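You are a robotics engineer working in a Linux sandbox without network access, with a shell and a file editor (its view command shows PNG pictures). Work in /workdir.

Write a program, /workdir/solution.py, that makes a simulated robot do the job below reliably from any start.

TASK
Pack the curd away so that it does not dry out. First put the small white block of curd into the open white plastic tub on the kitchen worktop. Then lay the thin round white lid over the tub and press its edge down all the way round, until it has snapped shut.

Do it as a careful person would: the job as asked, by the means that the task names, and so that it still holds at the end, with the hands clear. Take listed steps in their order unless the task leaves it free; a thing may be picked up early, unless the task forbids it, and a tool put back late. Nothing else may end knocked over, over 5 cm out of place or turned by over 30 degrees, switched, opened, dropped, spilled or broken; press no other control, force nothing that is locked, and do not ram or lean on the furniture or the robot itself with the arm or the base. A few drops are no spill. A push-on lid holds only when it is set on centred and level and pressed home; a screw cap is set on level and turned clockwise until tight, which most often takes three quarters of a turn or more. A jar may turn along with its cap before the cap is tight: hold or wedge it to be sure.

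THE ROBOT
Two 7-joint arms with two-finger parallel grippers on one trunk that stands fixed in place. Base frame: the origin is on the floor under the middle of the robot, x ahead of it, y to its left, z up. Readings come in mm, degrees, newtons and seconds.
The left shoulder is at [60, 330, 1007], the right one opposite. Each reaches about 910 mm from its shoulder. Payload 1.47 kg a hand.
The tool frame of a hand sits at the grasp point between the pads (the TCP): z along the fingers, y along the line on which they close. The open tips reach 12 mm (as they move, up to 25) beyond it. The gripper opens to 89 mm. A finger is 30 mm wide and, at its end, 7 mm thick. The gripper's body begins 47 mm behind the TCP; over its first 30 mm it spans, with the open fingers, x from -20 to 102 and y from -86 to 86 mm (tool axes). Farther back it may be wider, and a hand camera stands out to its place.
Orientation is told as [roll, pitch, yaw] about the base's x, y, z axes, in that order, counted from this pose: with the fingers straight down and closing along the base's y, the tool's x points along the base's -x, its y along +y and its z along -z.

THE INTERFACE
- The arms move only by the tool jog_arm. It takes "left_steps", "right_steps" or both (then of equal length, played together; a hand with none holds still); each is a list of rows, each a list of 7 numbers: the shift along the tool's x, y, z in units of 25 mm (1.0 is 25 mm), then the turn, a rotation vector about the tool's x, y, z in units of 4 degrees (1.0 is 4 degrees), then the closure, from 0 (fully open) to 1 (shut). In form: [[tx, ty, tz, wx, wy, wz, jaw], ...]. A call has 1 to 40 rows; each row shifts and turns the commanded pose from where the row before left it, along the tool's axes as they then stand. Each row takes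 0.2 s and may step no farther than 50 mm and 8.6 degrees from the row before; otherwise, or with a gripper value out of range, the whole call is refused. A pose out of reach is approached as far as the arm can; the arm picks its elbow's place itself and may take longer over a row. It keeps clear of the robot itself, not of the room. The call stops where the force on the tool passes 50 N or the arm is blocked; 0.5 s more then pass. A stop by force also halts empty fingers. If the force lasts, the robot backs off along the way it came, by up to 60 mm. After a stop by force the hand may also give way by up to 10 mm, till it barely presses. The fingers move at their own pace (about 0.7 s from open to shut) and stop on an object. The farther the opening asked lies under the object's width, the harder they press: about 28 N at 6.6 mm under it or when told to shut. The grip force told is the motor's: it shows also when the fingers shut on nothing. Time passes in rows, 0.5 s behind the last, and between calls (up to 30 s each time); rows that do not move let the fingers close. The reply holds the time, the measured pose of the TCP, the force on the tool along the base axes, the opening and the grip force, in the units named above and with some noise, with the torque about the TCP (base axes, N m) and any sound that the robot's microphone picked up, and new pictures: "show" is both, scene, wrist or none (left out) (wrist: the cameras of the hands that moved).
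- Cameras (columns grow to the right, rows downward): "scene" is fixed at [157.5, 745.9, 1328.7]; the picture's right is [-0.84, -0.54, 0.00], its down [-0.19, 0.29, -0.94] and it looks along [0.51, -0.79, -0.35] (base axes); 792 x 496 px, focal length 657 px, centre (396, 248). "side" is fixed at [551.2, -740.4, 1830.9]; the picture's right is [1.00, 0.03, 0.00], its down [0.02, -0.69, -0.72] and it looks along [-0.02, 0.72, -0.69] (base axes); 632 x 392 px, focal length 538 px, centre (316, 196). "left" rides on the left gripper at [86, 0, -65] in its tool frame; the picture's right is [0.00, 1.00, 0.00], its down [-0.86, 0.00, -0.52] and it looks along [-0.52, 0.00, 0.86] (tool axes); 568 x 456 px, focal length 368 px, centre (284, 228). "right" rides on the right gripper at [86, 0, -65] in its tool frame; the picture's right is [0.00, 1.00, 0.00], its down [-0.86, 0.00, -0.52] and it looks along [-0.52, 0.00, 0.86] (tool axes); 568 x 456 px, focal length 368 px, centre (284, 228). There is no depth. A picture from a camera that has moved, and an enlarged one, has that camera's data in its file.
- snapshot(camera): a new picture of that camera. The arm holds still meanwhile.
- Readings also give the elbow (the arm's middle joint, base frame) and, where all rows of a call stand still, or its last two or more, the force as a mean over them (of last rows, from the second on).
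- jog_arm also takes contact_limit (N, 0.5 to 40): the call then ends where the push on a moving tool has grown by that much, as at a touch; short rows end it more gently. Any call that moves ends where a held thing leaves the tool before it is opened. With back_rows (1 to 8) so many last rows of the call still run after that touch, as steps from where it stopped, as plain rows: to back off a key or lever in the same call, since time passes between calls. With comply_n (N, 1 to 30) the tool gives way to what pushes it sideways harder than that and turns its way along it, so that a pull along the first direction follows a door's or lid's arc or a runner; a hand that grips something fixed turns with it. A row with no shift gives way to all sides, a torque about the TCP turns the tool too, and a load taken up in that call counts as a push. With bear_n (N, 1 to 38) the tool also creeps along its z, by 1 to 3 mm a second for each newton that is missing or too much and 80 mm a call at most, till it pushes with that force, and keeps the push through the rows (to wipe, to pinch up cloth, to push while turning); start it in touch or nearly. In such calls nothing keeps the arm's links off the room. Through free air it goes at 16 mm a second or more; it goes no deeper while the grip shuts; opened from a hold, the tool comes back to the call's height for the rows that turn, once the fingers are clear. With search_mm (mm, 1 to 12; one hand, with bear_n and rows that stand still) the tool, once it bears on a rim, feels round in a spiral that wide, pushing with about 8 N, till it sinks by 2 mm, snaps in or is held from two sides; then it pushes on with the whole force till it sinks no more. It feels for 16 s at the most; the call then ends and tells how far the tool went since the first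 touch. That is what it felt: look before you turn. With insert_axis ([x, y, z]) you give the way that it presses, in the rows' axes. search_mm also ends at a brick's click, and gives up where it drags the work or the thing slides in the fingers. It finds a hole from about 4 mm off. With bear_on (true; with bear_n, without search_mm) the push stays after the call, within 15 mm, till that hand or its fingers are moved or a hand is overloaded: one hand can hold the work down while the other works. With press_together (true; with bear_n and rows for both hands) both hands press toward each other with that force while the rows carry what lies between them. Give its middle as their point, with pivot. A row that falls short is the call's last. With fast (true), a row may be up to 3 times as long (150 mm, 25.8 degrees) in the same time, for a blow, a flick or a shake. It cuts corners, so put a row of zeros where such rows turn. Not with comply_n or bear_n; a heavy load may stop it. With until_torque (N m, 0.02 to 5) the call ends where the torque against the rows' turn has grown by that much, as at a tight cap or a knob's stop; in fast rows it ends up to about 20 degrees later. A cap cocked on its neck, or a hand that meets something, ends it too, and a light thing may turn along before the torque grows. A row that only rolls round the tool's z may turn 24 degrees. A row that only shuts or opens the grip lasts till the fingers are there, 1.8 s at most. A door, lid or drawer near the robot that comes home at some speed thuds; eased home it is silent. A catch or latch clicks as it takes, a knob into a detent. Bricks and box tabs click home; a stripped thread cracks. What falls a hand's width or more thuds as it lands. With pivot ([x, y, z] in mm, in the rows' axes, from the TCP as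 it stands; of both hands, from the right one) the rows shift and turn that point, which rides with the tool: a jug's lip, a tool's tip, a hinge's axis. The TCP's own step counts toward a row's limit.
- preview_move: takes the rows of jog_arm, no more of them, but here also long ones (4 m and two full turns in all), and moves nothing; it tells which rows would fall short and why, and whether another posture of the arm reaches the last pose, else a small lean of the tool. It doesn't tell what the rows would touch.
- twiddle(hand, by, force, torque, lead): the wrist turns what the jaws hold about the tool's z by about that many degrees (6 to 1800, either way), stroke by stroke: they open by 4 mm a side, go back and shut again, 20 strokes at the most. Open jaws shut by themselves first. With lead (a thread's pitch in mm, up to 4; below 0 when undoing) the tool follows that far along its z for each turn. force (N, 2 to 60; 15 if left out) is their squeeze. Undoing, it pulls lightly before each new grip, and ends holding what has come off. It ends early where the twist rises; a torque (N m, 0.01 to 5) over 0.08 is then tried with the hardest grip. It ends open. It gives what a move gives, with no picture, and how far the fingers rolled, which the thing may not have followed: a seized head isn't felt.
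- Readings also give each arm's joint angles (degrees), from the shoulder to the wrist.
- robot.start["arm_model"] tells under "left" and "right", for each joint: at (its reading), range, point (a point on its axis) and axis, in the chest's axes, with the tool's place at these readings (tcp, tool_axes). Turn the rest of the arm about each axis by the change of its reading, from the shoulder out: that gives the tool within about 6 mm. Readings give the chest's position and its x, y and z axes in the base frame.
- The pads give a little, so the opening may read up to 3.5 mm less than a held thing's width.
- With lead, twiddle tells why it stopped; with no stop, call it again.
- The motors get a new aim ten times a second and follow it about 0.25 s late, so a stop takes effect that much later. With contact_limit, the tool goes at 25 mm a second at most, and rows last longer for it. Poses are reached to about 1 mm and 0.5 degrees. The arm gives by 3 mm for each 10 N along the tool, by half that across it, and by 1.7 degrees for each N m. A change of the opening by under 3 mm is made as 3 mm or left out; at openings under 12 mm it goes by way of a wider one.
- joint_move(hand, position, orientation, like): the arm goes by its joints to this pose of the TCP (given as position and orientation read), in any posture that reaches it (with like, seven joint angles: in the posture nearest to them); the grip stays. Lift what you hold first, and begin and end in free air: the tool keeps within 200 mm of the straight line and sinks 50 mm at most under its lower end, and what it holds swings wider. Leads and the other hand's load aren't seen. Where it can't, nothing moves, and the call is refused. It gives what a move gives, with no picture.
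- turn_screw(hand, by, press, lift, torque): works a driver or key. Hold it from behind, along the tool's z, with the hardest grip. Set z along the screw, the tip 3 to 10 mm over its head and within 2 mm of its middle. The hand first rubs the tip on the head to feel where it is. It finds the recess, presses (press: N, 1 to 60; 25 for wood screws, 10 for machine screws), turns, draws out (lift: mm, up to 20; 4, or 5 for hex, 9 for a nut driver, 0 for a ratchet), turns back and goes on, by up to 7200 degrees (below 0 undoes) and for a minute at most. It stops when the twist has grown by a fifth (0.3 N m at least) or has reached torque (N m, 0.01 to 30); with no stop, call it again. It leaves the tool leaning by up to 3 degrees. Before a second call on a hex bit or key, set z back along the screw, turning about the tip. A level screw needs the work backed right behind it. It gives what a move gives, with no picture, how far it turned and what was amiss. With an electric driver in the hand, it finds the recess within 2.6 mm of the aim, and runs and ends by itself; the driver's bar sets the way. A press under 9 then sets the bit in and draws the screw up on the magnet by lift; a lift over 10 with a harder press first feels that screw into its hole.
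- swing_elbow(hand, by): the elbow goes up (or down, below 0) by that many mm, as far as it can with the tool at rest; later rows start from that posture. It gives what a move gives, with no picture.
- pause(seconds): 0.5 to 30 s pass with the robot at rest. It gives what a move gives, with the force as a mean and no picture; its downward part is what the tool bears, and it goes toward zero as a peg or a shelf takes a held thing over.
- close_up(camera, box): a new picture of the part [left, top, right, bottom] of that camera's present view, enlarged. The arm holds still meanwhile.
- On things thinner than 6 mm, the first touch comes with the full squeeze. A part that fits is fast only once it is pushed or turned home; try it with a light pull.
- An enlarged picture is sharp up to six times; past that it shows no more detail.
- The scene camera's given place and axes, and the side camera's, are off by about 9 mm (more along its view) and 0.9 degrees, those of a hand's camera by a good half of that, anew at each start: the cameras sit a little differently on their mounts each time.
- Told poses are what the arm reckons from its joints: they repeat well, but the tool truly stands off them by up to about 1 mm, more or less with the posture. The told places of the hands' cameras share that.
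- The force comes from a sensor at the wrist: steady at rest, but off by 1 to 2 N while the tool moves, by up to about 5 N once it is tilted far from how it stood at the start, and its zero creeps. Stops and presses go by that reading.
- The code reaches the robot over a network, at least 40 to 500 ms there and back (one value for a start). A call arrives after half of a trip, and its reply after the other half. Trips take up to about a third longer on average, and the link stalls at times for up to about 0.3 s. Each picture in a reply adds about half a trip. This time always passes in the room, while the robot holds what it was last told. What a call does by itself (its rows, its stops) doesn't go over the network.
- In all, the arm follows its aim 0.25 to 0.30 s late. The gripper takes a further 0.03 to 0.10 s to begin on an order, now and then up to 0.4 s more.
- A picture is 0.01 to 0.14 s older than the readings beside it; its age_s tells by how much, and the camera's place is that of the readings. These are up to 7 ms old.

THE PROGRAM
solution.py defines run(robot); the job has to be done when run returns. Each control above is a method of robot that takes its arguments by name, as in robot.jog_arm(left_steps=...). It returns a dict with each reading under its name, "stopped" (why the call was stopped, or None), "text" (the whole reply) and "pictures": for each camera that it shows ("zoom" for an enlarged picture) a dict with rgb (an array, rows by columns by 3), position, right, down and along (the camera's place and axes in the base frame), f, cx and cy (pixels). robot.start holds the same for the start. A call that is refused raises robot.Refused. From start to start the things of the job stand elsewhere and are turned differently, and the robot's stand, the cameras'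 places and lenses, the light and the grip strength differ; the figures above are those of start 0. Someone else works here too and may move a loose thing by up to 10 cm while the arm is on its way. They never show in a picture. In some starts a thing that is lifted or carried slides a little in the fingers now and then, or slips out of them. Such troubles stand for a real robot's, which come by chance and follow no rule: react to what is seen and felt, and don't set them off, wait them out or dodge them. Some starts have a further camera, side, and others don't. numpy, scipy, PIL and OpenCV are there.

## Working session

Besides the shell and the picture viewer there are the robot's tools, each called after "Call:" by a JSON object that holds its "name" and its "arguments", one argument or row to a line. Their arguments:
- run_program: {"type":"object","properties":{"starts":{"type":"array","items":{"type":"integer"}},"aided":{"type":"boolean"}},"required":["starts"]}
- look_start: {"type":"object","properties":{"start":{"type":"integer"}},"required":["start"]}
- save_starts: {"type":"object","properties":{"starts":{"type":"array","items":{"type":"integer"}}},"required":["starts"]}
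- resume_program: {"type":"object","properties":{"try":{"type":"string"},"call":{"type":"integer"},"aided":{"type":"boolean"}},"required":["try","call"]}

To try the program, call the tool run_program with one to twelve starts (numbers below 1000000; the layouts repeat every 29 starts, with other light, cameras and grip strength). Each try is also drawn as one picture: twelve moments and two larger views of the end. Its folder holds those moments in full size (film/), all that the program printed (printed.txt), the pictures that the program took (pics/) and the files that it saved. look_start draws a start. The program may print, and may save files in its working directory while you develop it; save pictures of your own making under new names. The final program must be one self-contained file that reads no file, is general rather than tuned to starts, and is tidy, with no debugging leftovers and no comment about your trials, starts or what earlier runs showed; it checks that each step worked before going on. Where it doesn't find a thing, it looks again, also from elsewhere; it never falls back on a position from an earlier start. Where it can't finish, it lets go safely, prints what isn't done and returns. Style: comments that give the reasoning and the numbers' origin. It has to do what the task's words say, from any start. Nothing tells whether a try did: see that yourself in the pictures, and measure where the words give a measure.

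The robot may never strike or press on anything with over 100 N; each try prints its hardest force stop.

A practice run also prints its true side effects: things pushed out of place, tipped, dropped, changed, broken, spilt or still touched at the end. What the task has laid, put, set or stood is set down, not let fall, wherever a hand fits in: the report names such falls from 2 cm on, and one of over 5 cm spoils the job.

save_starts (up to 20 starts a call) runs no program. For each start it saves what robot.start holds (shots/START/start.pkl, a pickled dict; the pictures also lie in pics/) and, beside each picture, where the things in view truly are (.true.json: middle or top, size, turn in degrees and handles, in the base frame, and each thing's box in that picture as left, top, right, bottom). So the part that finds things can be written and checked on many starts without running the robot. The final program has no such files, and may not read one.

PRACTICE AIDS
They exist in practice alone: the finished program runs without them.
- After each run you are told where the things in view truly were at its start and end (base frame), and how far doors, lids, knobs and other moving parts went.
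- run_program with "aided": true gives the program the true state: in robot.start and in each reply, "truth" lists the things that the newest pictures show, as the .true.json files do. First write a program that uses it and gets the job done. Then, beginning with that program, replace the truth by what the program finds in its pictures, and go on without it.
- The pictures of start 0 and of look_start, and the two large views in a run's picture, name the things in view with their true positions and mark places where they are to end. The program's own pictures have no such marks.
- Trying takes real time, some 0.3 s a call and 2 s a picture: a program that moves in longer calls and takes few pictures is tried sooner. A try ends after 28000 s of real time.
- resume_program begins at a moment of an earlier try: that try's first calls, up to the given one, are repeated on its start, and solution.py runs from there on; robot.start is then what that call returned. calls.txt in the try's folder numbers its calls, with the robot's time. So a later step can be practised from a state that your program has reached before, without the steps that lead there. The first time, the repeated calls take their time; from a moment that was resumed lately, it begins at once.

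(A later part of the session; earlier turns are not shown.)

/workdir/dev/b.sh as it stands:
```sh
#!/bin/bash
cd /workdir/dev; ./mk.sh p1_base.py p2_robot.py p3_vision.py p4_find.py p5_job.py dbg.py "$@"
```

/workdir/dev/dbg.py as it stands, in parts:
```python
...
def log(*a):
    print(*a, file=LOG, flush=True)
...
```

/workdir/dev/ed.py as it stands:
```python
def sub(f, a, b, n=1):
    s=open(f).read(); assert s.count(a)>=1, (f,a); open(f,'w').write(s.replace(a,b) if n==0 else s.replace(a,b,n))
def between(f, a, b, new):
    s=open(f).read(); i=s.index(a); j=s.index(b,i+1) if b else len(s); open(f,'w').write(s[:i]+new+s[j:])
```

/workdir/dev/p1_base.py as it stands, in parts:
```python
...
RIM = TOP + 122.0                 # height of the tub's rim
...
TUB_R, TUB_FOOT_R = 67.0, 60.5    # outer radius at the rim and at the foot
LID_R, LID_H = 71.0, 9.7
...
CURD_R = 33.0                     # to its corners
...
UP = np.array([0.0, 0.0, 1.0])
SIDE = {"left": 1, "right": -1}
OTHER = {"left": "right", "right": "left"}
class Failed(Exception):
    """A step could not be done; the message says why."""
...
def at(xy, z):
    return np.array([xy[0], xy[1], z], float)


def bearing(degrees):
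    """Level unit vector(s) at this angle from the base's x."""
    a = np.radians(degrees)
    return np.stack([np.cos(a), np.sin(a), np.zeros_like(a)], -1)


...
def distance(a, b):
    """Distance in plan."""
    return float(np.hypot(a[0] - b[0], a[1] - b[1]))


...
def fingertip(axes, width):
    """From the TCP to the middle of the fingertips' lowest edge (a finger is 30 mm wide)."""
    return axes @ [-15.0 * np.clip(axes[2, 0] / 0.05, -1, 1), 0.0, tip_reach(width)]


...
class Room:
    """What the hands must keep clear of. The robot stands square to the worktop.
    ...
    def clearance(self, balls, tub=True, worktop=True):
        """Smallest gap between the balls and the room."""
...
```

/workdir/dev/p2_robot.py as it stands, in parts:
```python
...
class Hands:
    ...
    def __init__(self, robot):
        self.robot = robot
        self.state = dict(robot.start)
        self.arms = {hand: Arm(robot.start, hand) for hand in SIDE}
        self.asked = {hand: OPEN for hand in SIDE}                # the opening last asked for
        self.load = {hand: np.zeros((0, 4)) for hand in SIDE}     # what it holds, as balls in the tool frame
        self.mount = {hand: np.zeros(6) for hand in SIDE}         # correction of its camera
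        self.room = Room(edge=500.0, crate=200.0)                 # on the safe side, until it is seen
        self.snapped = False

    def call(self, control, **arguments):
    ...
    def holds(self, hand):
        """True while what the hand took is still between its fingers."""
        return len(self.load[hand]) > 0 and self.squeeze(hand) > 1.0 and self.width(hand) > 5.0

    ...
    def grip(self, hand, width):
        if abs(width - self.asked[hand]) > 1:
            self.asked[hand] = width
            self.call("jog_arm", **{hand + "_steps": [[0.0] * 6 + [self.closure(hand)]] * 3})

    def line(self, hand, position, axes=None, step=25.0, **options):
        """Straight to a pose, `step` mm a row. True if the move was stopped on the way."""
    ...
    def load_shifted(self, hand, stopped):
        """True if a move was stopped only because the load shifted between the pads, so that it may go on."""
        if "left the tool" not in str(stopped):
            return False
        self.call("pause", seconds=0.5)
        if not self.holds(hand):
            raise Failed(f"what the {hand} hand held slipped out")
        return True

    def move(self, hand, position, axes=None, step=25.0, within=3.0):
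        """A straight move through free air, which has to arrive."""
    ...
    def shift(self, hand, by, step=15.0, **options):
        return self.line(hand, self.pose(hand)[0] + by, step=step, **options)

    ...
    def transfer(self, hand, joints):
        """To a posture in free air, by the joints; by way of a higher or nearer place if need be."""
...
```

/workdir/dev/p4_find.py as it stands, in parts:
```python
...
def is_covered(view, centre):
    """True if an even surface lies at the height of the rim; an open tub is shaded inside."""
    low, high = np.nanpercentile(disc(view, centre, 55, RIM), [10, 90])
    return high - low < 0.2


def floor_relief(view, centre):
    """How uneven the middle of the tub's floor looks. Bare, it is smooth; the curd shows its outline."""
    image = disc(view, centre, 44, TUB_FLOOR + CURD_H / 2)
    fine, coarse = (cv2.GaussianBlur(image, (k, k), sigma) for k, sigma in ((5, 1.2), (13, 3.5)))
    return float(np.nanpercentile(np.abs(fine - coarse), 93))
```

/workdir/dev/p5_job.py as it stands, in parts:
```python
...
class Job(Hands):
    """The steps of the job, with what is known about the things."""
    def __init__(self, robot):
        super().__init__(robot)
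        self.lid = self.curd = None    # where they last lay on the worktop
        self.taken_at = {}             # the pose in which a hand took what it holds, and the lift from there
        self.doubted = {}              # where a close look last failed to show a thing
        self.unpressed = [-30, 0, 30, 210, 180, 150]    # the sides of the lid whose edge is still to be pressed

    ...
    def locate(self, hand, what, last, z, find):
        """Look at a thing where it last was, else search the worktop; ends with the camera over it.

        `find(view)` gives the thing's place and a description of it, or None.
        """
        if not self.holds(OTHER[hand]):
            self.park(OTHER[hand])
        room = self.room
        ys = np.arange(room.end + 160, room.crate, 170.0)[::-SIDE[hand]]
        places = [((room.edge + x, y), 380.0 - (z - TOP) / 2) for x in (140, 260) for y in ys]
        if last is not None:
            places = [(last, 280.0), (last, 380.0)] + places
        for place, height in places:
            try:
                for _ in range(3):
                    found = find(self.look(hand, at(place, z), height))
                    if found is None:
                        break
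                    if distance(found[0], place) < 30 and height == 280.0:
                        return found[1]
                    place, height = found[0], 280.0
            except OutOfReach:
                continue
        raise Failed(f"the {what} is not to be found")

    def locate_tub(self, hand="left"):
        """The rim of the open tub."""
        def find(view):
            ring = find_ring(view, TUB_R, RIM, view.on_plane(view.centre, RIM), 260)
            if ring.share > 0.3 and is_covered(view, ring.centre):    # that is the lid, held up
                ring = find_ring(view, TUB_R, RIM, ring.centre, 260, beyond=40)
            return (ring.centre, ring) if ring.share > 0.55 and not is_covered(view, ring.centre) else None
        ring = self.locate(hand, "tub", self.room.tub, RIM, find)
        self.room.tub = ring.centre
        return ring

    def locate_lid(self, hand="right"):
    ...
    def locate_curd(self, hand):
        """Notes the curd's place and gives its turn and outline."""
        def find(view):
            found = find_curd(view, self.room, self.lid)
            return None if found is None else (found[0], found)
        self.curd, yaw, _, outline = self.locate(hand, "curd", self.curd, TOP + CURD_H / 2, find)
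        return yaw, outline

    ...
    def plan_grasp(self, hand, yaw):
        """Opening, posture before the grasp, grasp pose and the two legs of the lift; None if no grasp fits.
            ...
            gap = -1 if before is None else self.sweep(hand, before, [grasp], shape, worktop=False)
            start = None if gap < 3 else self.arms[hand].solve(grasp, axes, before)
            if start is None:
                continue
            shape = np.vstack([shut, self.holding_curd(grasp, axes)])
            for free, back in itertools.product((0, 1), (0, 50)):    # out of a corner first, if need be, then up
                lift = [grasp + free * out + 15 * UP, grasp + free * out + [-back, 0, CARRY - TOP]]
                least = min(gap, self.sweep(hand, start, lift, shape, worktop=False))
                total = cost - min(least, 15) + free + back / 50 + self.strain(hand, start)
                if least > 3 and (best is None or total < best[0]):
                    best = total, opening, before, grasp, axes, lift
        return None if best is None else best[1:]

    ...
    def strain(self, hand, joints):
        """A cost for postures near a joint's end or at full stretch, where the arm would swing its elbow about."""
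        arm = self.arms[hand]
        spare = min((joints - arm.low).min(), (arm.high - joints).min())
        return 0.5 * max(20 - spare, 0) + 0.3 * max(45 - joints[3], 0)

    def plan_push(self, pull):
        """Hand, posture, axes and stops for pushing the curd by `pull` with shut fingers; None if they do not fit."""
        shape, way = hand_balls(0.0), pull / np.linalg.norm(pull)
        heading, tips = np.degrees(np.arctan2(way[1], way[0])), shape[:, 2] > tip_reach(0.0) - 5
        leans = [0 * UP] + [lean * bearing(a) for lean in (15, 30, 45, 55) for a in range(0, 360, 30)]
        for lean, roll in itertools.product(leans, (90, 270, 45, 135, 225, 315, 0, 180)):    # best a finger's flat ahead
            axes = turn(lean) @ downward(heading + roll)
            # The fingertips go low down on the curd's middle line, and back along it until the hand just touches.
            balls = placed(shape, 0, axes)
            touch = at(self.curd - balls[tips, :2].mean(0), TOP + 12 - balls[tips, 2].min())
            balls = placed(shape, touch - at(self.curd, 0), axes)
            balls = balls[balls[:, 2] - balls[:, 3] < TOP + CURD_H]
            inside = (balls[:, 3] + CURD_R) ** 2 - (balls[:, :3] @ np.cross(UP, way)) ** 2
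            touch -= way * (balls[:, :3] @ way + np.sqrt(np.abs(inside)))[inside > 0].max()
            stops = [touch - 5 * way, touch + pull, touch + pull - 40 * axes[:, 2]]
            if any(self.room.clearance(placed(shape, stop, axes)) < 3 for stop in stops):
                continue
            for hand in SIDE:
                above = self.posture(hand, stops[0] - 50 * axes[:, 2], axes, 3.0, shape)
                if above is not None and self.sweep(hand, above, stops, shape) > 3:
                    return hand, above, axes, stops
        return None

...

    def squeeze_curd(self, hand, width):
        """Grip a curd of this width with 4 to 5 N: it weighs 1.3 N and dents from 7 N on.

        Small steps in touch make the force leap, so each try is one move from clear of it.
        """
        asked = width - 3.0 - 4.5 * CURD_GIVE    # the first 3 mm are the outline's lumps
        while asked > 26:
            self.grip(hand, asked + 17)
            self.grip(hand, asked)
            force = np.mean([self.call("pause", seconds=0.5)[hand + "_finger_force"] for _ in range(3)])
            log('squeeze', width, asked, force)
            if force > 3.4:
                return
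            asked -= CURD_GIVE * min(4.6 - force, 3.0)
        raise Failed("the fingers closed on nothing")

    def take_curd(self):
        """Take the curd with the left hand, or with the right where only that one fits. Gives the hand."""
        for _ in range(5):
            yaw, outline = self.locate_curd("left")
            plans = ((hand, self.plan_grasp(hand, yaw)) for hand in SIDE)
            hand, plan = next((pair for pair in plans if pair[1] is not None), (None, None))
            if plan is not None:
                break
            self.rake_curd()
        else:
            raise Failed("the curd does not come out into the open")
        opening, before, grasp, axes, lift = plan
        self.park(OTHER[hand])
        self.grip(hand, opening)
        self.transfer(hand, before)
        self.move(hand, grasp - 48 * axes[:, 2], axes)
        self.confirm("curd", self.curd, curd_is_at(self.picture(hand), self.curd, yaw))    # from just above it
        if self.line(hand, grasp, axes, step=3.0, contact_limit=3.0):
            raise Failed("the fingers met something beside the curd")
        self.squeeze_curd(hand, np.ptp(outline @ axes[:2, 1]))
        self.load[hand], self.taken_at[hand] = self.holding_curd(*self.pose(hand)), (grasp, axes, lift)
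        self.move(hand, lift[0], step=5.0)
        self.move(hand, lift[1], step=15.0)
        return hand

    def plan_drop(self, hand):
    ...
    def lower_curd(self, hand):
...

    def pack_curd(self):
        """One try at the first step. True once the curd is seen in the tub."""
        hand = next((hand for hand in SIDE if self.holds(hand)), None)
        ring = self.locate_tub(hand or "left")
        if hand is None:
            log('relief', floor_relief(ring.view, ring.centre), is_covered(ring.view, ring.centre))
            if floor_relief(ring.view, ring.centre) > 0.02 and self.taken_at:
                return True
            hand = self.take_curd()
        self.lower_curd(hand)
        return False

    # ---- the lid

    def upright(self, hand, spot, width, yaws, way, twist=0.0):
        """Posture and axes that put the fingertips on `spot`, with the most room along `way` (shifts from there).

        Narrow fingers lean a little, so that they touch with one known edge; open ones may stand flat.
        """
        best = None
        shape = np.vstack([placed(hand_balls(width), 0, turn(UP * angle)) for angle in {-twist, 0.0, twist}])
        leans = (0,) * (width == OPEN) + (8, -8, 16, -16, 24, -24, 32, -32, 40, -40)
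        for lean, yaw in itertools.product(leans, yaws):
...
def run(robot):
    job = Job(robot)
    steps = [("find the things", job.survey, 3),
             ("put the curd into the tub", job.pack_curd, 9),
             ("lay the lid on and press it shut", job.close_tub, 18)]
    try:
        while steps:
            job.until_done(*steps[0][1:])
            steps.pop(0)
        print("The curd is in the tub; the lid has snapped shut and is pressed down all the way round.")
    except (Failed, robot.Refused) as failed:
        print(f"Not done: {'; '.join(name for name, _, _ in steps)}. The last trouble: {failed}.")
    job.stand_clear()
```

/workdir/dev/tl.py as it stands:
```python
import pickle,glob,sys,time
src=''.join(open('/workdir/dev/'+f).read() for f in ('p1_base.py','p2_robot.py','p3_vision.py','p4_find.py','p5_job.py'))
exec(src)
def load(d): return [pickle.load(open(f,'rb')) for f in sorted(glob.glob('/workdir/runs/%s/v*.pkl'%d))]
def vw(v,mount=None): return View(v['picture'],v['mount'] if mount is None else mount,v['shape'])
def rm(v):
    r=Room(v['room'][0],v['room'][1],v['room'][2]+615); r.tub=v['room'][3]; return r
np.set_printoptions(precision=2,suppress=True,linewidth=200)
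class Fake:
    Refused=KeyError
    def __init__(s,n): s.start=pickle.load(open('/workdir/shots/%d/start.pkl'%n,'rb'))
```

```bash
cd /workdir/dev; cat > /tmp/p.py <<'EOF'
import sys; sys.path.insert(0,'/workdir/dev')
from ed import *
f='/workdir/dev/p5_job.py'
between(f,'    def plan_push(self','    def squeeze_curd','''    def choose_grasp(self, yaw):
        """The hand and its plan: the left, or the right where only that one fits. None if neither does."""
        plans = ((hand, self.plan_grasp(hand, yaw)) for hand in SIDE)
        return next((pair for pair in plans if pair[1] is not None), None)

    def slide_tub(self, by):
        """Draw the open tub along with the shut left fingers against the inside of its wall."""
        heading = np.degrees(np.arctan2(by[1], by[0]))
        spot = at(self.room.tub, RIM - 25) + 30 * bearing(heading)
        pull = at(by, 0) + 23 * bearing(heading)    # a finger's flat meets the wall 53 mm from the axis
        joints, axes = self.upright("left", spot, 0.0, heading + np.array([90, 270, 45, 135, 225, 315]),
                                    [55 * UP, 0 * UP, pull, pull + 55 * UP])
        self.park("right")
        self.grip("left", 0.0)
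        self.transfer("left", joints)
        self.knocked = True
        if not self.line("left", spot - fingertip(axes, 0.0), axes, step=4.0, contact_limit=2.0):
            self.shift("left", pull, step=4.0, contact_limit=5.0)
            self.shift("left", -10 * bearing(heading))
        self.shift("left", 60 * UP)

    def make_way(self, yaw):
        """Slide the tub aside, by as little as lets a hand reach the curd behind it."""
        room, tub = self.room, self.room.tub
        things = [(self.curd, CURD_R)] + [(self.lid, LID_R)] * (self.lid is not None)

        def space(place):
            return min(room.clearance(np.array([[*place, RIM - 30, TUB_R]]), tub=False, worktop=False),
                       place[0] - room.edge - 45, *(distance(place, p) - r - TUB_FOOT_R for p, r in things))

        for length in (45, 90, 135):
            pulls = length * bearing(np.arange(0, 360, 20.0))[:, :2]
            pulls = [pull for pull in pulls
                     if min(space(tub + part * pull) for part in np.linspace(0, 1, 10)) > min(space(tub) - 2, 8)]
            for pull in sorted(pulls, key=lambda pull: -distance(tub + pull, self.curd))[:6]:
                room.tub = tub + 0.85 * pull
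                fits = self.choose_grasp(yaw) is not None
                room.tub = tub
                if fits:
                    return self.slide_tub(pull)
        raise Failed("the curd lies where no hand fits")

''')
between(f,'    def take_curd','        self.park(OTHER[hand])\n        self.grip(hand, opening)','''    def take_curd(self, hand, plan, yaw, outline):
        opening, before, grasp, axes, lift = plan
''')
sub(f,'''        self.move(hand, lift[1], step=15.0)
        return hand
''','''        self.move(hand, lift[1], step=15.0)
''')
between(f,'    def pack_curd','    # ---- the lid','''    def pack_curd(self):
        """One try at the first step. True once the curd is seen in the tub and the tub stands in its place."""
        hand = next((hand for hand in SIDE if self.holds(hand)), None)
        ring = self.locate_tub(hand or "left")
        log('relief', floor_relief(ring.view, ring.centre), is_covered(ring.view, ring.centre), self.astray)
        if hand is not None:
            self.lower_curd(hand)
        elif self.taken_at and floor_relief(ring.view, ring.centre) > 0.02:
            if np.linalg.norm(self.astray) < 22:
                return True
            self.slide_tub(-self.astray)
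        else:
            yaw, outline = self.locate_curd("left")
            choice = self.choose_grasp(yaw)
            if choice is None:
                self.make_way(yaw)
            else:
                self.take_curd(*choice, yaw, outline)
                self.lower_curd(choice[0])
        return False

''')
sub(f,'''        self.room.tub = ring.centre
        return ring
''','''        if self.knocked:    # otherwise someone else has moved it, and it may stay there
            self.astray += ring.centre - self.room.tub
        self.room.tub, self.knocked = ring.centre, False
        return ring
''')
sub(f,'''        self.doubted = {} ''','''        self.astray = np.zeros(2)      # how far the robot has moved the tub from its place
        self.doubted = {} ''')
sub(f,'''                total = cost - min(least, 15) + free + back / 50 + self.strain(hand, start)
''','''                # Well in from the worktop's edge, a curd that slips does not fall to the floor.
                risk = 0.1 * max(self.room.edge + 70 - lift[1][0], 0)
                total = cost - min(least, 15) + free + back / 50 + risk + self.strain(hand, start)
''')
sub(f,'job.pack_curd, 9','job.pack_curd, 12')
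f='/workdir/dev/p2_robot.py'
sub(f,'''        self.snapped = False
''','''        self.snapped = False                                      # the lid has been heard to snap
        self.knocked = False                                      # the robot may have moved the tub since the last look
''')
sub(f,'''        if not self.holds(hand):
            raise Failed(f"what the''','''        if not self.holds(hand):
            self.knocked = True
            raise Failed(f"what the''')
EOF
python3 /tmp/p.py; ./b.sh
cat > t22.py <<'EOF'
from tl import *
import tl
tl.log=lambda *a: None
rng=np.random.default_rng(1); j=Job(Fake(5)); n=0;T=[]; bad=0; right=0
class Pushed(Exception): pass
def park(h): raise Pushed()
j.park=park
sl=j.slide_tub
def slide(by): j.by=by; sl(by)
j.slide_tub=slide
while n<80:
    e=rng.choice([525,575]); seam=rng.choice([0,100,150,200]); crate=seam+rng.uniform(170,295)
    j.room=Room(e,crate,seam); j.room.tub=np.array([e+rng.uniform(55,200),seam+rng.uniform(-130,30)])
    j.curd=np.array([e+rng.uniform(25,310),rng.uniform(-150,crate)]); j.lid=None
    c=j.room.clearance(np.array([[*j.curd,850,33]]),worktop=False)
    if not -7<c<12: continue
    n+=1; t=time.time(); yaw=rng.uniform(0,90); j.lid=np.array([e+105,seam-300.])
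    if j.choose_grasp(yaw) is None:
            try: j.make_way(yaw)
            except Pushed: r='slide %s'%j.by
            except Failed as ex: r='NONE %s'%ex
            print(r,'e+%.0f y %.0f'%(j.curd[0]-e,j.curd[1]),e,'stereo%+.0f rack%+.0f'%(j.curd[1]-j.room.stereo,j.curd[1]-seam+113),j.room.tub-j.curd,round(time.time()-t,1))
EOF
python3 t22.py
```

```text
slide [-34.47 -28.93] e+240 y 157 525 stereo-24 rack+70 [-105.06  -82.95] 2.1
slide [-42.29 -15.39] e+266 y -95 575 stereo-146 rack+18 [-153.16   12.4 ] 15.1
slide [-22.5  -38.97] e+182 y 144 575 stereo+6 rack+57 [-102.74  -30.07] 1.7
slide [-34.47 -28.93] e+179 y 54 575 stereo-65 rack+67 [-92.96 -32.62] 2.3
slide [-42.29  15.39] e+221 y 13 525 stereo-92 rack+26 [-93.41  23.26] 4.5
slide [-90.   0.] e+270 y 15 525 stereo-131 rack+28 [-99.79  16.92] 9.0
slide [ -7.81 -44.32] e+127 y 226 575 stereo+120 rack+189 [-25.92 -86.01] 1.4
slide [-34.47  28.93] e+183 y 14 575 stereo-16 rack+27 [-96.8    2.78] 2.6
slide [-34.47 -28.93] e+213 y 58 525 stereo+48 rack+171 [-66.56 -61.68] 1.9
slide [-34.47  28.93] e+267 y -39 575 stereo-42 rack+74 [-76.81  54.57] 2.6
slide [-34.47 -28.93] e+221 y 220 525 stereo-7 rack+133 [-120.9   -90.19] 2.3
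NONE the curd lies where no hand fits e+307 y 99 575 stereo-40 rack+62 [-119.61  -77.76] 20.7
slide [-34.47 -28.93] e+161 y -52 575 stereo-52 rack+61 [-84.04 -30.53] 3.0
slide [ -7.81 -44.32] e+217 y 111 575 stereo+170 rack+224 [ -20.94 -111.35] 2.0
slide [-45.   -77.94] e+221 y 42 525 stereo+74 rack+155 [-106.58  -48.62] 10.2
slide [-42.29  15.39] e+295 y 177 575 stereo-31 rack+90 [-197.03   28.45] 2.1
slide [-42.29 -15.39] e+175 y -50 525 stereo-57 rack+63 [-83.83 -29.61] 2.5
slide [-34.47 -28.93] e+254 y 142 525 stereo-35 rack+105 [-114.33  -83.81] 2.0
slide [-42.29 -15.39] e+202 y 106 575 stereo-11 rack+119 [-92.59 -43.28] 1.9
slide [-42.29  15.39] e+214 y 57 575 stereo-76 rack+70 [-91.07  30.86] 4.4
slide [-22.5  -38.97] e+176 y 130 575 stereo-61 rack+43 [-95.59 -19.53] 2.3
slide [-68.94 -57.85] e+236 y 130 525 stereo-24 rack+143 [-101.37  -69.01] 13.1
```

```bash
cd /workdir/dev; cat > e20.py <<'EOF'
_survey = Job.survey
def survey(self):
    _survey(self); self.locate_tub(); self.slide_tub(np.array([-30., -34.])); return True
Job.survey = survey
EOF
./b.sh e20.py; cat > sm.sh <<'EOF'
#!/bin/bash
# sm.sh RUNGLOB : short summary of logs
cd /workdir/runs
for d in $1; do echo "== $d"; grep -E "${2:-^(on tub|touch|FAILED|squeeze|hover|relief)|heard|lay_lid>shift|wiggle}" $d/log.txt | sed -E 's/([0-9]\.[0-9]{1})[0-9]+/\1/g; s/\| ock[^|]*//; s/ o [-0-9.,]+//; s/ w [0-9.]+ ff [0-9.]+//; s/,891.0 t0//; s/ F [-0-9.,]+//; s/\.0\b//g; s/ +/ /g' | cut -c1-130 | awk '/^touch|^hover|^squeeze|^relief/{printf "%s; ",$0; next}{print}'; echo; done
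EOF
chmod +x sm.sh
```

```text
(no output)
```

Call:
{"name": "run_program", "arguments": {
  "starts": [15,18,28],
  "aided": true
}}

```text
start 15: the program ran to its end; ended at 1089 s after 560 calls; force stops 0; side effects: cheese tub tipped; cheese tub/cap on the floor; curd on the floor; cheese tub was pushed out of place; picture: runs/033_start15/film.png
truly, at the start (base frame, mm): curd block middle [791.0, 89.0, 850.0], turned -37.0 degrees; cream tub middle [633.0, 80.0, 891.0], turned -30.0 degrees
truly, at the end (base frame, mm): curd block middle [402.0, 194.0, 25.0], turned -79.0 degrees; cream tub middle [177.0, 606.0, 63.0], turned 36.0 degrees; low crate middle [635.0, 608.0, 915.0], turned -90.0 degrees; stereo volume knob middle [777.0, 298.0, 1020.0], turned to 0.0 degrees (shut 0.0, open 240.0)
truly, parts that move: far kitchen drawer slides from 0 (shut) to 343 (open) mm: 0 at the start, 0 to 0 on the way, 0 at the end; stereo tuning knob turns from 0 (shut) to 270 (open) degrees: 0 at the start, 0 to 0 on the way, 0 at the end; stereo volume knob turns from 0 (shut) to 240 (open) degrees: 0 at the start, 0 to 0 on the way, 0 at the end; far cassette flap turns from 0 (shut) to 38 (open) degrees: -0 at the start, -0 to -0 on the way, -0 at the end; stereo power knob turns from 0 (shut) to 70 (open) degrees: 0 at the start, 0 to 0 on the way, 0 at the end; near cassette flap turns from 0 (shut) to 38 (open) degrees: -0 at the start, -0 to -0 on the way, -0 at the end; middle kitchen drawer slides from 0 (shut) to 343 (open) mm: 0 at the start, 0 to 0 on the way, 0 at the end; near kitchen drawer slides from 0 (shut) to 343 (open) mm: 0 at the start, 0 to 0 on the way, 0 at the end
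Trying again: the tub is not to be found.
Trying again: the tub is not to be found.
Trying again: the tub is not to be found.
Not done: lay the lid on and press it shut. The last trouble: the tub is not to be found.

start 18: the program ran to its end; ended at 401 s after 204 calls; force stops 0; side effects: none; picture: runs/033_start18/film.png
truly, at the start (base frame, mm): curd block middle [740.0, 283.0, 850.0], turned -176.0 degrees; cheese tub top [611.0, 156.0, 834.0], turned -73.0 degrees; cream tub middle [611.0, 156.0, 891.0], turned -73.0 degrees
truly, at the end (base frame, mm): curd block middle [601.0, 162.0, 854.0], turned 176.0 degrees; cream tub middle [603.0, 167.0, 891.0], turned -73.0 degrees; stereo power knob middle [777.0, 425.0, 1020.0], turned to 0.0 degrees (shut 0.0, open 70.0); cream tub cap middle [603.0, 167.0, 952.0], turned -178.0 degrees; stereo volume knob middle [778.0, 330.0, 1020.0], turned to 0.0 degrees (shut 0.0, open 240.0); low crate middle [635.0, 640.0, 915.0], turned -90.0 degrees
truly, parts that move: far kitchen drawer slides from 0 (shut) to 343 (open) mm: 0 at the start, 0 to 0 on the way, 0 at the end; stereo tuning knob turns from 0 (shut) to 270 (open) degrees: 0 at the start, 0 to 0 on the way, 0 at the end; stereo volume knob turns from 0 (shut) to 240 (open) degrees: 0 at the start, 0 to 0 on the way, 0 at the end; far cassette flap turns from 0 (shut) to 38 (open) degrees: -0 at the start, -0 to -0 on the way, -0 at the end; stereo power knob turns from 0 (shut) to 70 (open) degrees: 0 at the start, 0 to 0 on the way, 0 at the end; near cassette flap turns from 0 (shut) to 38 (open) degrees: -0 at the start, -0 to -0 on the way, -0 at the end; middle kitchen drawer slides from 0 (shut) to 343 (open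) mm: 0 at the start, 0 to 0 on the way, 0 at the end
The curd is in the tub; the lid has snapped shut and is pressed down all the way round.

start 28: the program ran to its end; ended at 398 s after 178 calls; force stops 0; side effects: none; picture: runs/033_start28/film.png
truly, at the start (base frame, mm): curd block middle [742.0, 340.0, 850.0], turned -165.0 degrees; cream tub middle [664.0, 207.0, 891.0], turned -167.0 degrees
truly, at the end (base frame, mm): curd block middle [651.0, 197.0, 854.0], turned -152.0 degrees; cheese tub top [665.0, 199.0, 834.0], turned -172.0 degrees; cream tub middle [665.0, 199.0, 891.0], turned -172.0 degrees; stereo power knob middle [777.0, 462.0, 1020.0], turned to 0.0 degrees (shut 0.0, open 70.0); stereo volume knob middle [777.0, 367.0, 1020.0], turned to 0.0 degrees (shut 0.0, open 240.0); cream tub cap middle [665.0, 199.0, 951.0], turned -180.0 degrees
truly, parts that move: far kitchen drawer slides from 0 (shut) to 343 (open) mm: 0 at the start, 0 to 0 on the way, 0 at the end; stereo tuning knob turns from 0 (shut) to 270 (open) degrees: 0 at the start, 0 to 0 on the way, 0 at the end; stereo volume knob turns from 0 (shut) to 240 (open) degrees: 0 at the start, 0 to 0 on the way, 0 at the end; far cassette flap turns from 0 (shut) to 38 (open) degrees: -0 at the start, -0 to -0 on the way, -0 at the end; stereo power knob turns from 0 (shut) to 70 (open) degrees: 0 at the start, 0 to 0 on the way, 0 at the end; near cassette flap turns from 0 (shut) to 38 (open) degrees: -0 at the start, -0 to -0 on the way, -0 at the end; middle kitchen drawer slides from 0 (shut) to 343 (open) mm: 0 at the start, 0 to 0 on the way, 0 at the end; near kitchen drawer slides from 0 (shut) to 343 (open) mm: 0 at the start,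 0 to 0 on the way, 0 at the end
The curd is in the tub; the lid has snapped shut and is pressed down all the way round.
```

```bash
cd /workdir/dev; ./sm.sh '033_*'
```

```text
== 033_start15
relief 0 False [-38.7 -30.6]; squeeze 56.5 44.5 5; relief 0 False [-38.7 -30.6]; relief 0 False [-2.5 12.5]; on tub [-0.1 -0.1 ] 1 0.9 False
119 lay_lid>shift>line r t217 p 501.8,115.5,976.7 | tub 624,92 y-35 | cap 625,92,956 t4 y-179
120 lay_lid>shift>line r t218 p 477.3,119.9,1007.3 | tub 624,92 y-35 | cap 625,92,956 t4 y-179
on tub [-5.6 -0.1 ] 0.9 0.9 True
touch 0 0 961.4; touch 48 0 958; touch 48 90 960.8; touch 48 180 961.6; touch 48 270 961.2; touch 25 6.3 960.5; 151 touch_lid>wiggle>line l t284 p 647.9,101.3,971.9 | tub 618,93 y-28 | cap 619,93,955 t3 y-172
152 touch_lid>wiggle>line l t289 p 645.8,88,972.1 | tub 627,92 y-38 | cap 629,92,955 t3 y178
153 touch_lid>wiggle>line l t292 p 645.4,94.8,972 | tub 622,95 y-31 | cap 623,95,955 t3 y-175
on tub [-2.9 3] 1 0.9 True
touch 0 0 960.5; touch 48 0 957.7; touch 48 90 960.6; touch 48 180 961.6; touch 48 270 960.5; touch 25 -1.4 961.1; 184 touch_lid>wiggle>line l t358 p 645.9,100.1,972.4 | tub 615,97 y-24 | cap 616,96,955 t3 y-167
185 touch_lid>wiggle>line l t363 p 642.9,87.8,972.9 | tub 625,96 y-34 | cap 626,95,955 t3 y-178
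186 touch_lid>wiggle>line l t366 p 642.7,93.9,973.1 | tub 619,99 y-27 | cap 621,98,955 t3 y-171
on tub [-2 4.3] 0.9 0.9 True
touch 0 0 960; touch 48 0 957.4; touch 48 90 961.2; touch 48 180 961.8; touch 48 270 959.2; touch 25 -24.4 959.5; 217 touch_lid>wiggle>line l t430 p 643.9,94.8,971.1 | tub 615,102 y-18 | cap 617,101,955 t4 y-161
218 touch_lid>wiggle>line l t434 p 635.9,84.6,971.5 | tub 617,99 y-37 | cap 619,98,955 t4 y179
219 touch_lid>wiggle>line l t437 p 638.9,92.4,971.3 | tub 615,103 y-27 | cap 617,102,955 t3 y-170
on tub [-3.5 4.2] 0.9 0.9 True
touch 0 0 960.1; touch 48 0 957.3; touch 48 90 961.3; touch 48 180 961.6; touch 48 270 959.1; touch 25 -27 960.1; 250 touch_lid>wiggle>line l t501 p 640.2,97.8,972 | tub 611,107 y-20 | cap 612,106,956 t4 y-163
251 touch_lid>wiggle>line l t505 p 631.9,87.8,972.1 | tub 618,103 y-30 | cap 621,100,955 t4 y-174
252 touch_lid>wiggle>line l t509 p 634.1,95.4,972 | tub 615,109 y-23 | cap 617,107,955 t4 y-166
on tub [-0.1 5] 1 0.9 True
touch 0 0 960.5; touch 48 0 957.6; touch 48 90 961.6; touch 48 180 961.6; touch 48 270 958.7; touch 25 -35.9 959.6; 283 touch_lid>wiggle>line l t570 p 638.4,101.1,971.3 | tub 611,113 y-15 | cap 613,111,955 t4 y-158
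284 touch_lid>wiggle>line l t575 p 628.4,91.7,971.6 | tub 610,113 y-36 | cap 611,111,956 t4 y178
285 touch_lid>wiggle>line l t578 p 631.9,97.9,971.7 | tub 608,115 y-25 | cap 610,114,956 t4 y-170
on tub [-6 5.2 ] 1 0.9 True
touch 0 0 960.8; touch 48 0 958.6; touch 48 90 961.5; touch 48 180 961.7; touch 48 270 958.4; touch 25 -45 960.2; 316 touch_lid>wiggle>line l t642 p 630.8,103.5,971.9 | tub 610,115 y-18 | cap 613,113,956 t4 y-162
317 touch_lid>wiggle>line l t647 p 619.5,96.6,971.6 | tub 601,121 y-34 | cap 603,119,956 t4 y-179
318 touch_lid>wiggle>line l t650 p 623.7,102,972.4 | tub 604,118 y-30 | cap 607,116,956 t5 y-174
on tub [-2.9 1.6] 1 0.9 True
touch 0 0 960.9; touch 48 0 958.7; touch 48 90 961.6; touch 48 180 961.8; touch 48 270 958.6; touch 25 -44 960.4; 349 touch_lid>wiggle>line l t712 p 626.2,106.6,972 | tub 603,118 y-19 | cap 607,117,956 t5 y-163
350 touch_lid>wiggle>line l t717 p 616.2,99.1,972.2 | tub 594,125 y-34 | cap 597,123,956 t4 y-179
351 touch_lid>wiggle>line l t720 p 618.8,105.1,971.9 | tub 596,122 y-31 | cap 600,120,956 t5 y-175
on tub [-5.8 3.2] 1 0.9 True
touch 0 0 960.9; touch 48 0 958.1; touch 48 90 961.6; touch 48 180 961.7; touch 48 270 958.6; touch 25 -39.8 960.1; 382 touch_lid>wiggle>line l t781 p 619.2,112.5,971.9 | tub 595,123 y-19 | cap 600,121,956 t5 y-162
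383 touch_lid>wiggle>line l t786 p 608.5,104.1,971.5 | tub 589,127 y-40 | cap 593,123,956 t5 y175
384 touch_lid>wiggle>line l t789 p 612.7,110.1,972 | tub 590,127 y-31 | cap 595,124,956 t5 y-175
on tub [-2.4 2.9] 1 0.9 True
touch 0 0 961.1; touch 48 0 958.4; touch 48 90 961.6; touch 48 180 961.7; touch 48 270 958.7; touch 25 -41.3 960.5; 415 touch_lid>wiggle>line l t851 p 612.9,115.5,972.1 | tub 588,127 y-20 | cap 595,125,956 t5 y-163
416 touch_lid>wiggle>line l t855 p 602.7,109.2,972 | tub 580,134 y-37 | cap 585,131,956 t5 y179
417 touch_lid>wiggle>line l t858 p 606.2,114.2,971.9 | tub 583,131 y-32 | cap 589,128,956 t5 y-176
on tub [-2.8 2] 0.9 0.9 True
touch 25 -28 959.5; 426 touch_lid>wiggle>line l t875 p 605.9,126.6,971.3 | tub 578,133 y-22 | cap 584,131,955 t4 y-165
427 touch_lid>wiggle>line l t880 p 595.9,119.3,971.6 | tub 574,137 y-47 | cap 579,132,955 t4 y169
428 touch_lid>wiggle>line l t882 p 596.6,125.5,971.8 | tub 571,138 y-34 | cap 577,134,955 t4 y-178
on tub [-8 4.1 ] 0.9 0.9 True
touch 25 -22.2 960.2; 439 touch_lid>wiggle>line l t903 p 593,135.4,971.5 | tub 564,142 y-27 | cap 570,139,955 t4 y-170
440 touch_lid>wiggle>line l t908 p 581.7,127.4,972.4 | tub 566,139 y-39 | cap 572,134,955 t4 y177
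441 touch_lid>wiggle>line l t911 p 581.7,133.1,972.1 | tub 561,142 y-29 | cap 568,138,955 t4 y-172
on tub [-3.3 1.9] 0.9 0.9 True
touch 25 -27.7 959.6; 450 touch_lid>wiggle>line l t928 p 584.7,136.9,971.6 | tub 558,143 y-17 | cap 566,141,955 t4 y-159
451 touch_lid>wiggle>line l t933 p 572.5,129.3,971.7 | tub 550,146,891 t1 y-37 | cap 556,141,955 t4 y180
452 touch_lid>wiggle>line l t936 p 573.4,136.2,971.9 | tub 551,145 y-29 | cap 558,142,955 t4 y-172
on tub [-5.5 0.6] 0.9 0.9 True
touch 25 -20.5 960.2; 461 touch_lid>wiggle>line l t953 p 573.6,143.2,971.3 | tub 544,149 y-21 | cap 552,146,955 t4 y-164
462 touch_lid>wiggle>line l t959 p 561.3,135.2,972 | tub 543,148 y-37 | cap 550,143,955 t4 y179
463 touch_lid>wiggle>line l t962 p 560.2,141,972.1 | tub 539,149 y-25 | cap 547,146,955 t4 y-168
on tub [-5.5 2] 1 0.9 True
touch 25 -14.4 960.3; 474 touch_lid>wiggle>line l t983 p 561.9,149.7,972.7 | tub 533,150,892 t4 y-23 | cap 535,148,957 t1 y-166
475 touch_lid>wiggle>line l t988 p 550.7,139,972.3 | tub 535,147 y-30 | cap 541,144,955 t4 y-173
476 touch_lid>wiggle>line l t991 p 550,145.8,972.1 | tub 530,149,892 t4 y-26 | cap 532,147,956 t1 y-169
 >> ['heard: thud, thud, thud']
on tub [95.5 80.8] 0.2 1 True
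FAILED the tub is not to be found
on tub [100 89] 0.2 0.9 False
FAILED the tub is not to be found
on tub [95.2 80.5] 0.3 1 True
FAILED the tub is not to be found

== 033_start18
relief 0 False [-42.8 -29.7]; squeeze 53.6 41.6 3.4; squeeze 53.6 39.2 4.9; relief 0.1 False [-42.8 -29.7]; relief 0.1 False [-5 14.3]; on tub [-15.1 6.4] 0.1 1 False
125 lay_lid>shift>line r t226 p 477.2,168.6,976.7 | tub 602,171 y-75 | cap 603,171,956 t3 y-180
126 lay_lid>shift>line r t228 p 452.7,168.2,1007.4 | tub 602,171 y-75 | cap 603,171,956 t3 y-180
on tub [-4.3 0.3 ] 0.9 0.9 True
touch 0 0 960.9; touch 48 0 958.4; touch 48 90 960.3; touch 48 180 962.2; touch 48 270 962.2; touch 25 26.5 960.8; 156 touch_lid>wiggle>line l t289 p 620.7,187.9,972.2 | tub 604,173 y-68 | cap 604,173,955 t3 y-172
157 touch_lid>wiggle>line l t294 p 623.4,174.2,969.8 | tub 601,167 y-77 | cap 601,167,952 t0 y169
158 touch_lid>wiggle>line l t297 p 619.6,180.5,969.8 | tub 599,169 y-74 | cap 599,169,952 t0 y-178
 >> ['heard: snap']
on tub [-5 -1] 1 0.9 True
hover [-4.4 2.1] 0.7 0.9 true [-1.5 -0.6]; touch 40 -30 958; hover [ 0.4 -1.6] 0.8 0.9 true [ 3.9 -2.8]; touch 40 0 958; hover [3.6 1.3] 0.7 0.9 true [ 3.4 -2.1]; touch 40 30 957.8; hover [-0.1 -2.5] 0.7 0.9 true [ 0.7 -3.4]; touch 40 210 958.2; hover [-0 -0.1] 0.7 0.9 true [ 1.9 -0.8]; touch 40 180 957.8; hover [0.7 0.1] 0.7 0.9 true [ 2.9 -1.7]; touch 40 150 958; on tub [1.7 0.2] 1 0.9 True

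== 033_start28
relief 0 False [ 75.4 -45.3]; squeeze 56 44 3.6; relief 0 False [ 75.4 -45.3]; relief 0 False [ 0.2 -5.6]; on tub [ 0 -0 ] 1 0.9 False
119 lay_lid>shift>line r t248 p 536.8,200.6,976.7 | tub 659,201 y-172 | cap 659,201,952 t0 y-180
120 lay_lid>shift>line r t250 p 511.8,200.9,1006.9 | tub 659,201 y-172 | cap 659,201,952 t0 y-180
on tub [-4.8 -0] 1 0.9 True
touch 0 0 957; touch 0 -12.4 957.3;  >> ['heard: snap']
hover [0.6 0.8 ] 0.8 0.9 true [-0 3.6]; touch 40 -30 955.8; hover [-0.5 -0.5 ] 0.7 0.9 true [0.3 1.8]; touch 40 0 956.3; hover [ 1.2 -0.9] 0.8 0.9 true [2.9 2.4]; touch 40 30 955.8; hover [2.9 1.2] 0.7 0.9 true [2.6 3.3]; touch 40 210 955.9; hover [ 0.3 -0.9] 0.7 0.9 true [-0.2 2]; touch 40 180 955.8; hover [ 0.1 -0.7 ] 0.7 0.9 true [-0.6 2]; touch 40 150 955.9; on tub [-0 0.3] 1 0.9 True
```

```bash
cd /workdir/dev && ls && cat b.sh mk.sh && wc -l p*.py
```

```text
L.pkl
b.sh
dbg.py
e1.py
e10.py
e11.py
e12.py
e13.py
e14.py
e15.py
e16.py
e17.py
e18.py
e19.py
e2.py
e20.py
e3.py
e4.py
e5.py
e6.py
e7.py
e8.py
e9.py
ed.py
last.sh
lg.sh
lib.py
mk.sh
mont.py
p1_base.py
p2_robot.py
p3_vision.py
p4_find.py
p5_job.py
sm.sh
t1.py
t10.py
t11.py
t12.py
t13.py
t14.py
t15.py
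t16.py
t17.py
t18.py
t19.py
t2.py
t20.py
t21.py
t22.py
t23.py
t24.py
t3.py
t4.py
t5.py
t6.py
t7.py
t8.py
t9.py
tl.py
#!/bin/bash
cd /workdir/dev; ./mk.sh p1_base.py p2_robot.py p3_vision.py p4_find.py p5_job.py dbg.py "$@"
#!/bin/bash
cd /workdir/dev; cat "$@" > ../solution.py; python3 -m py_compile ../solution.py
  277 p1_base.py
  207 p2_robot.py
  123 p3_vision.py
  172 p4_find.py
  660 p5_job.py
 1439 total
```

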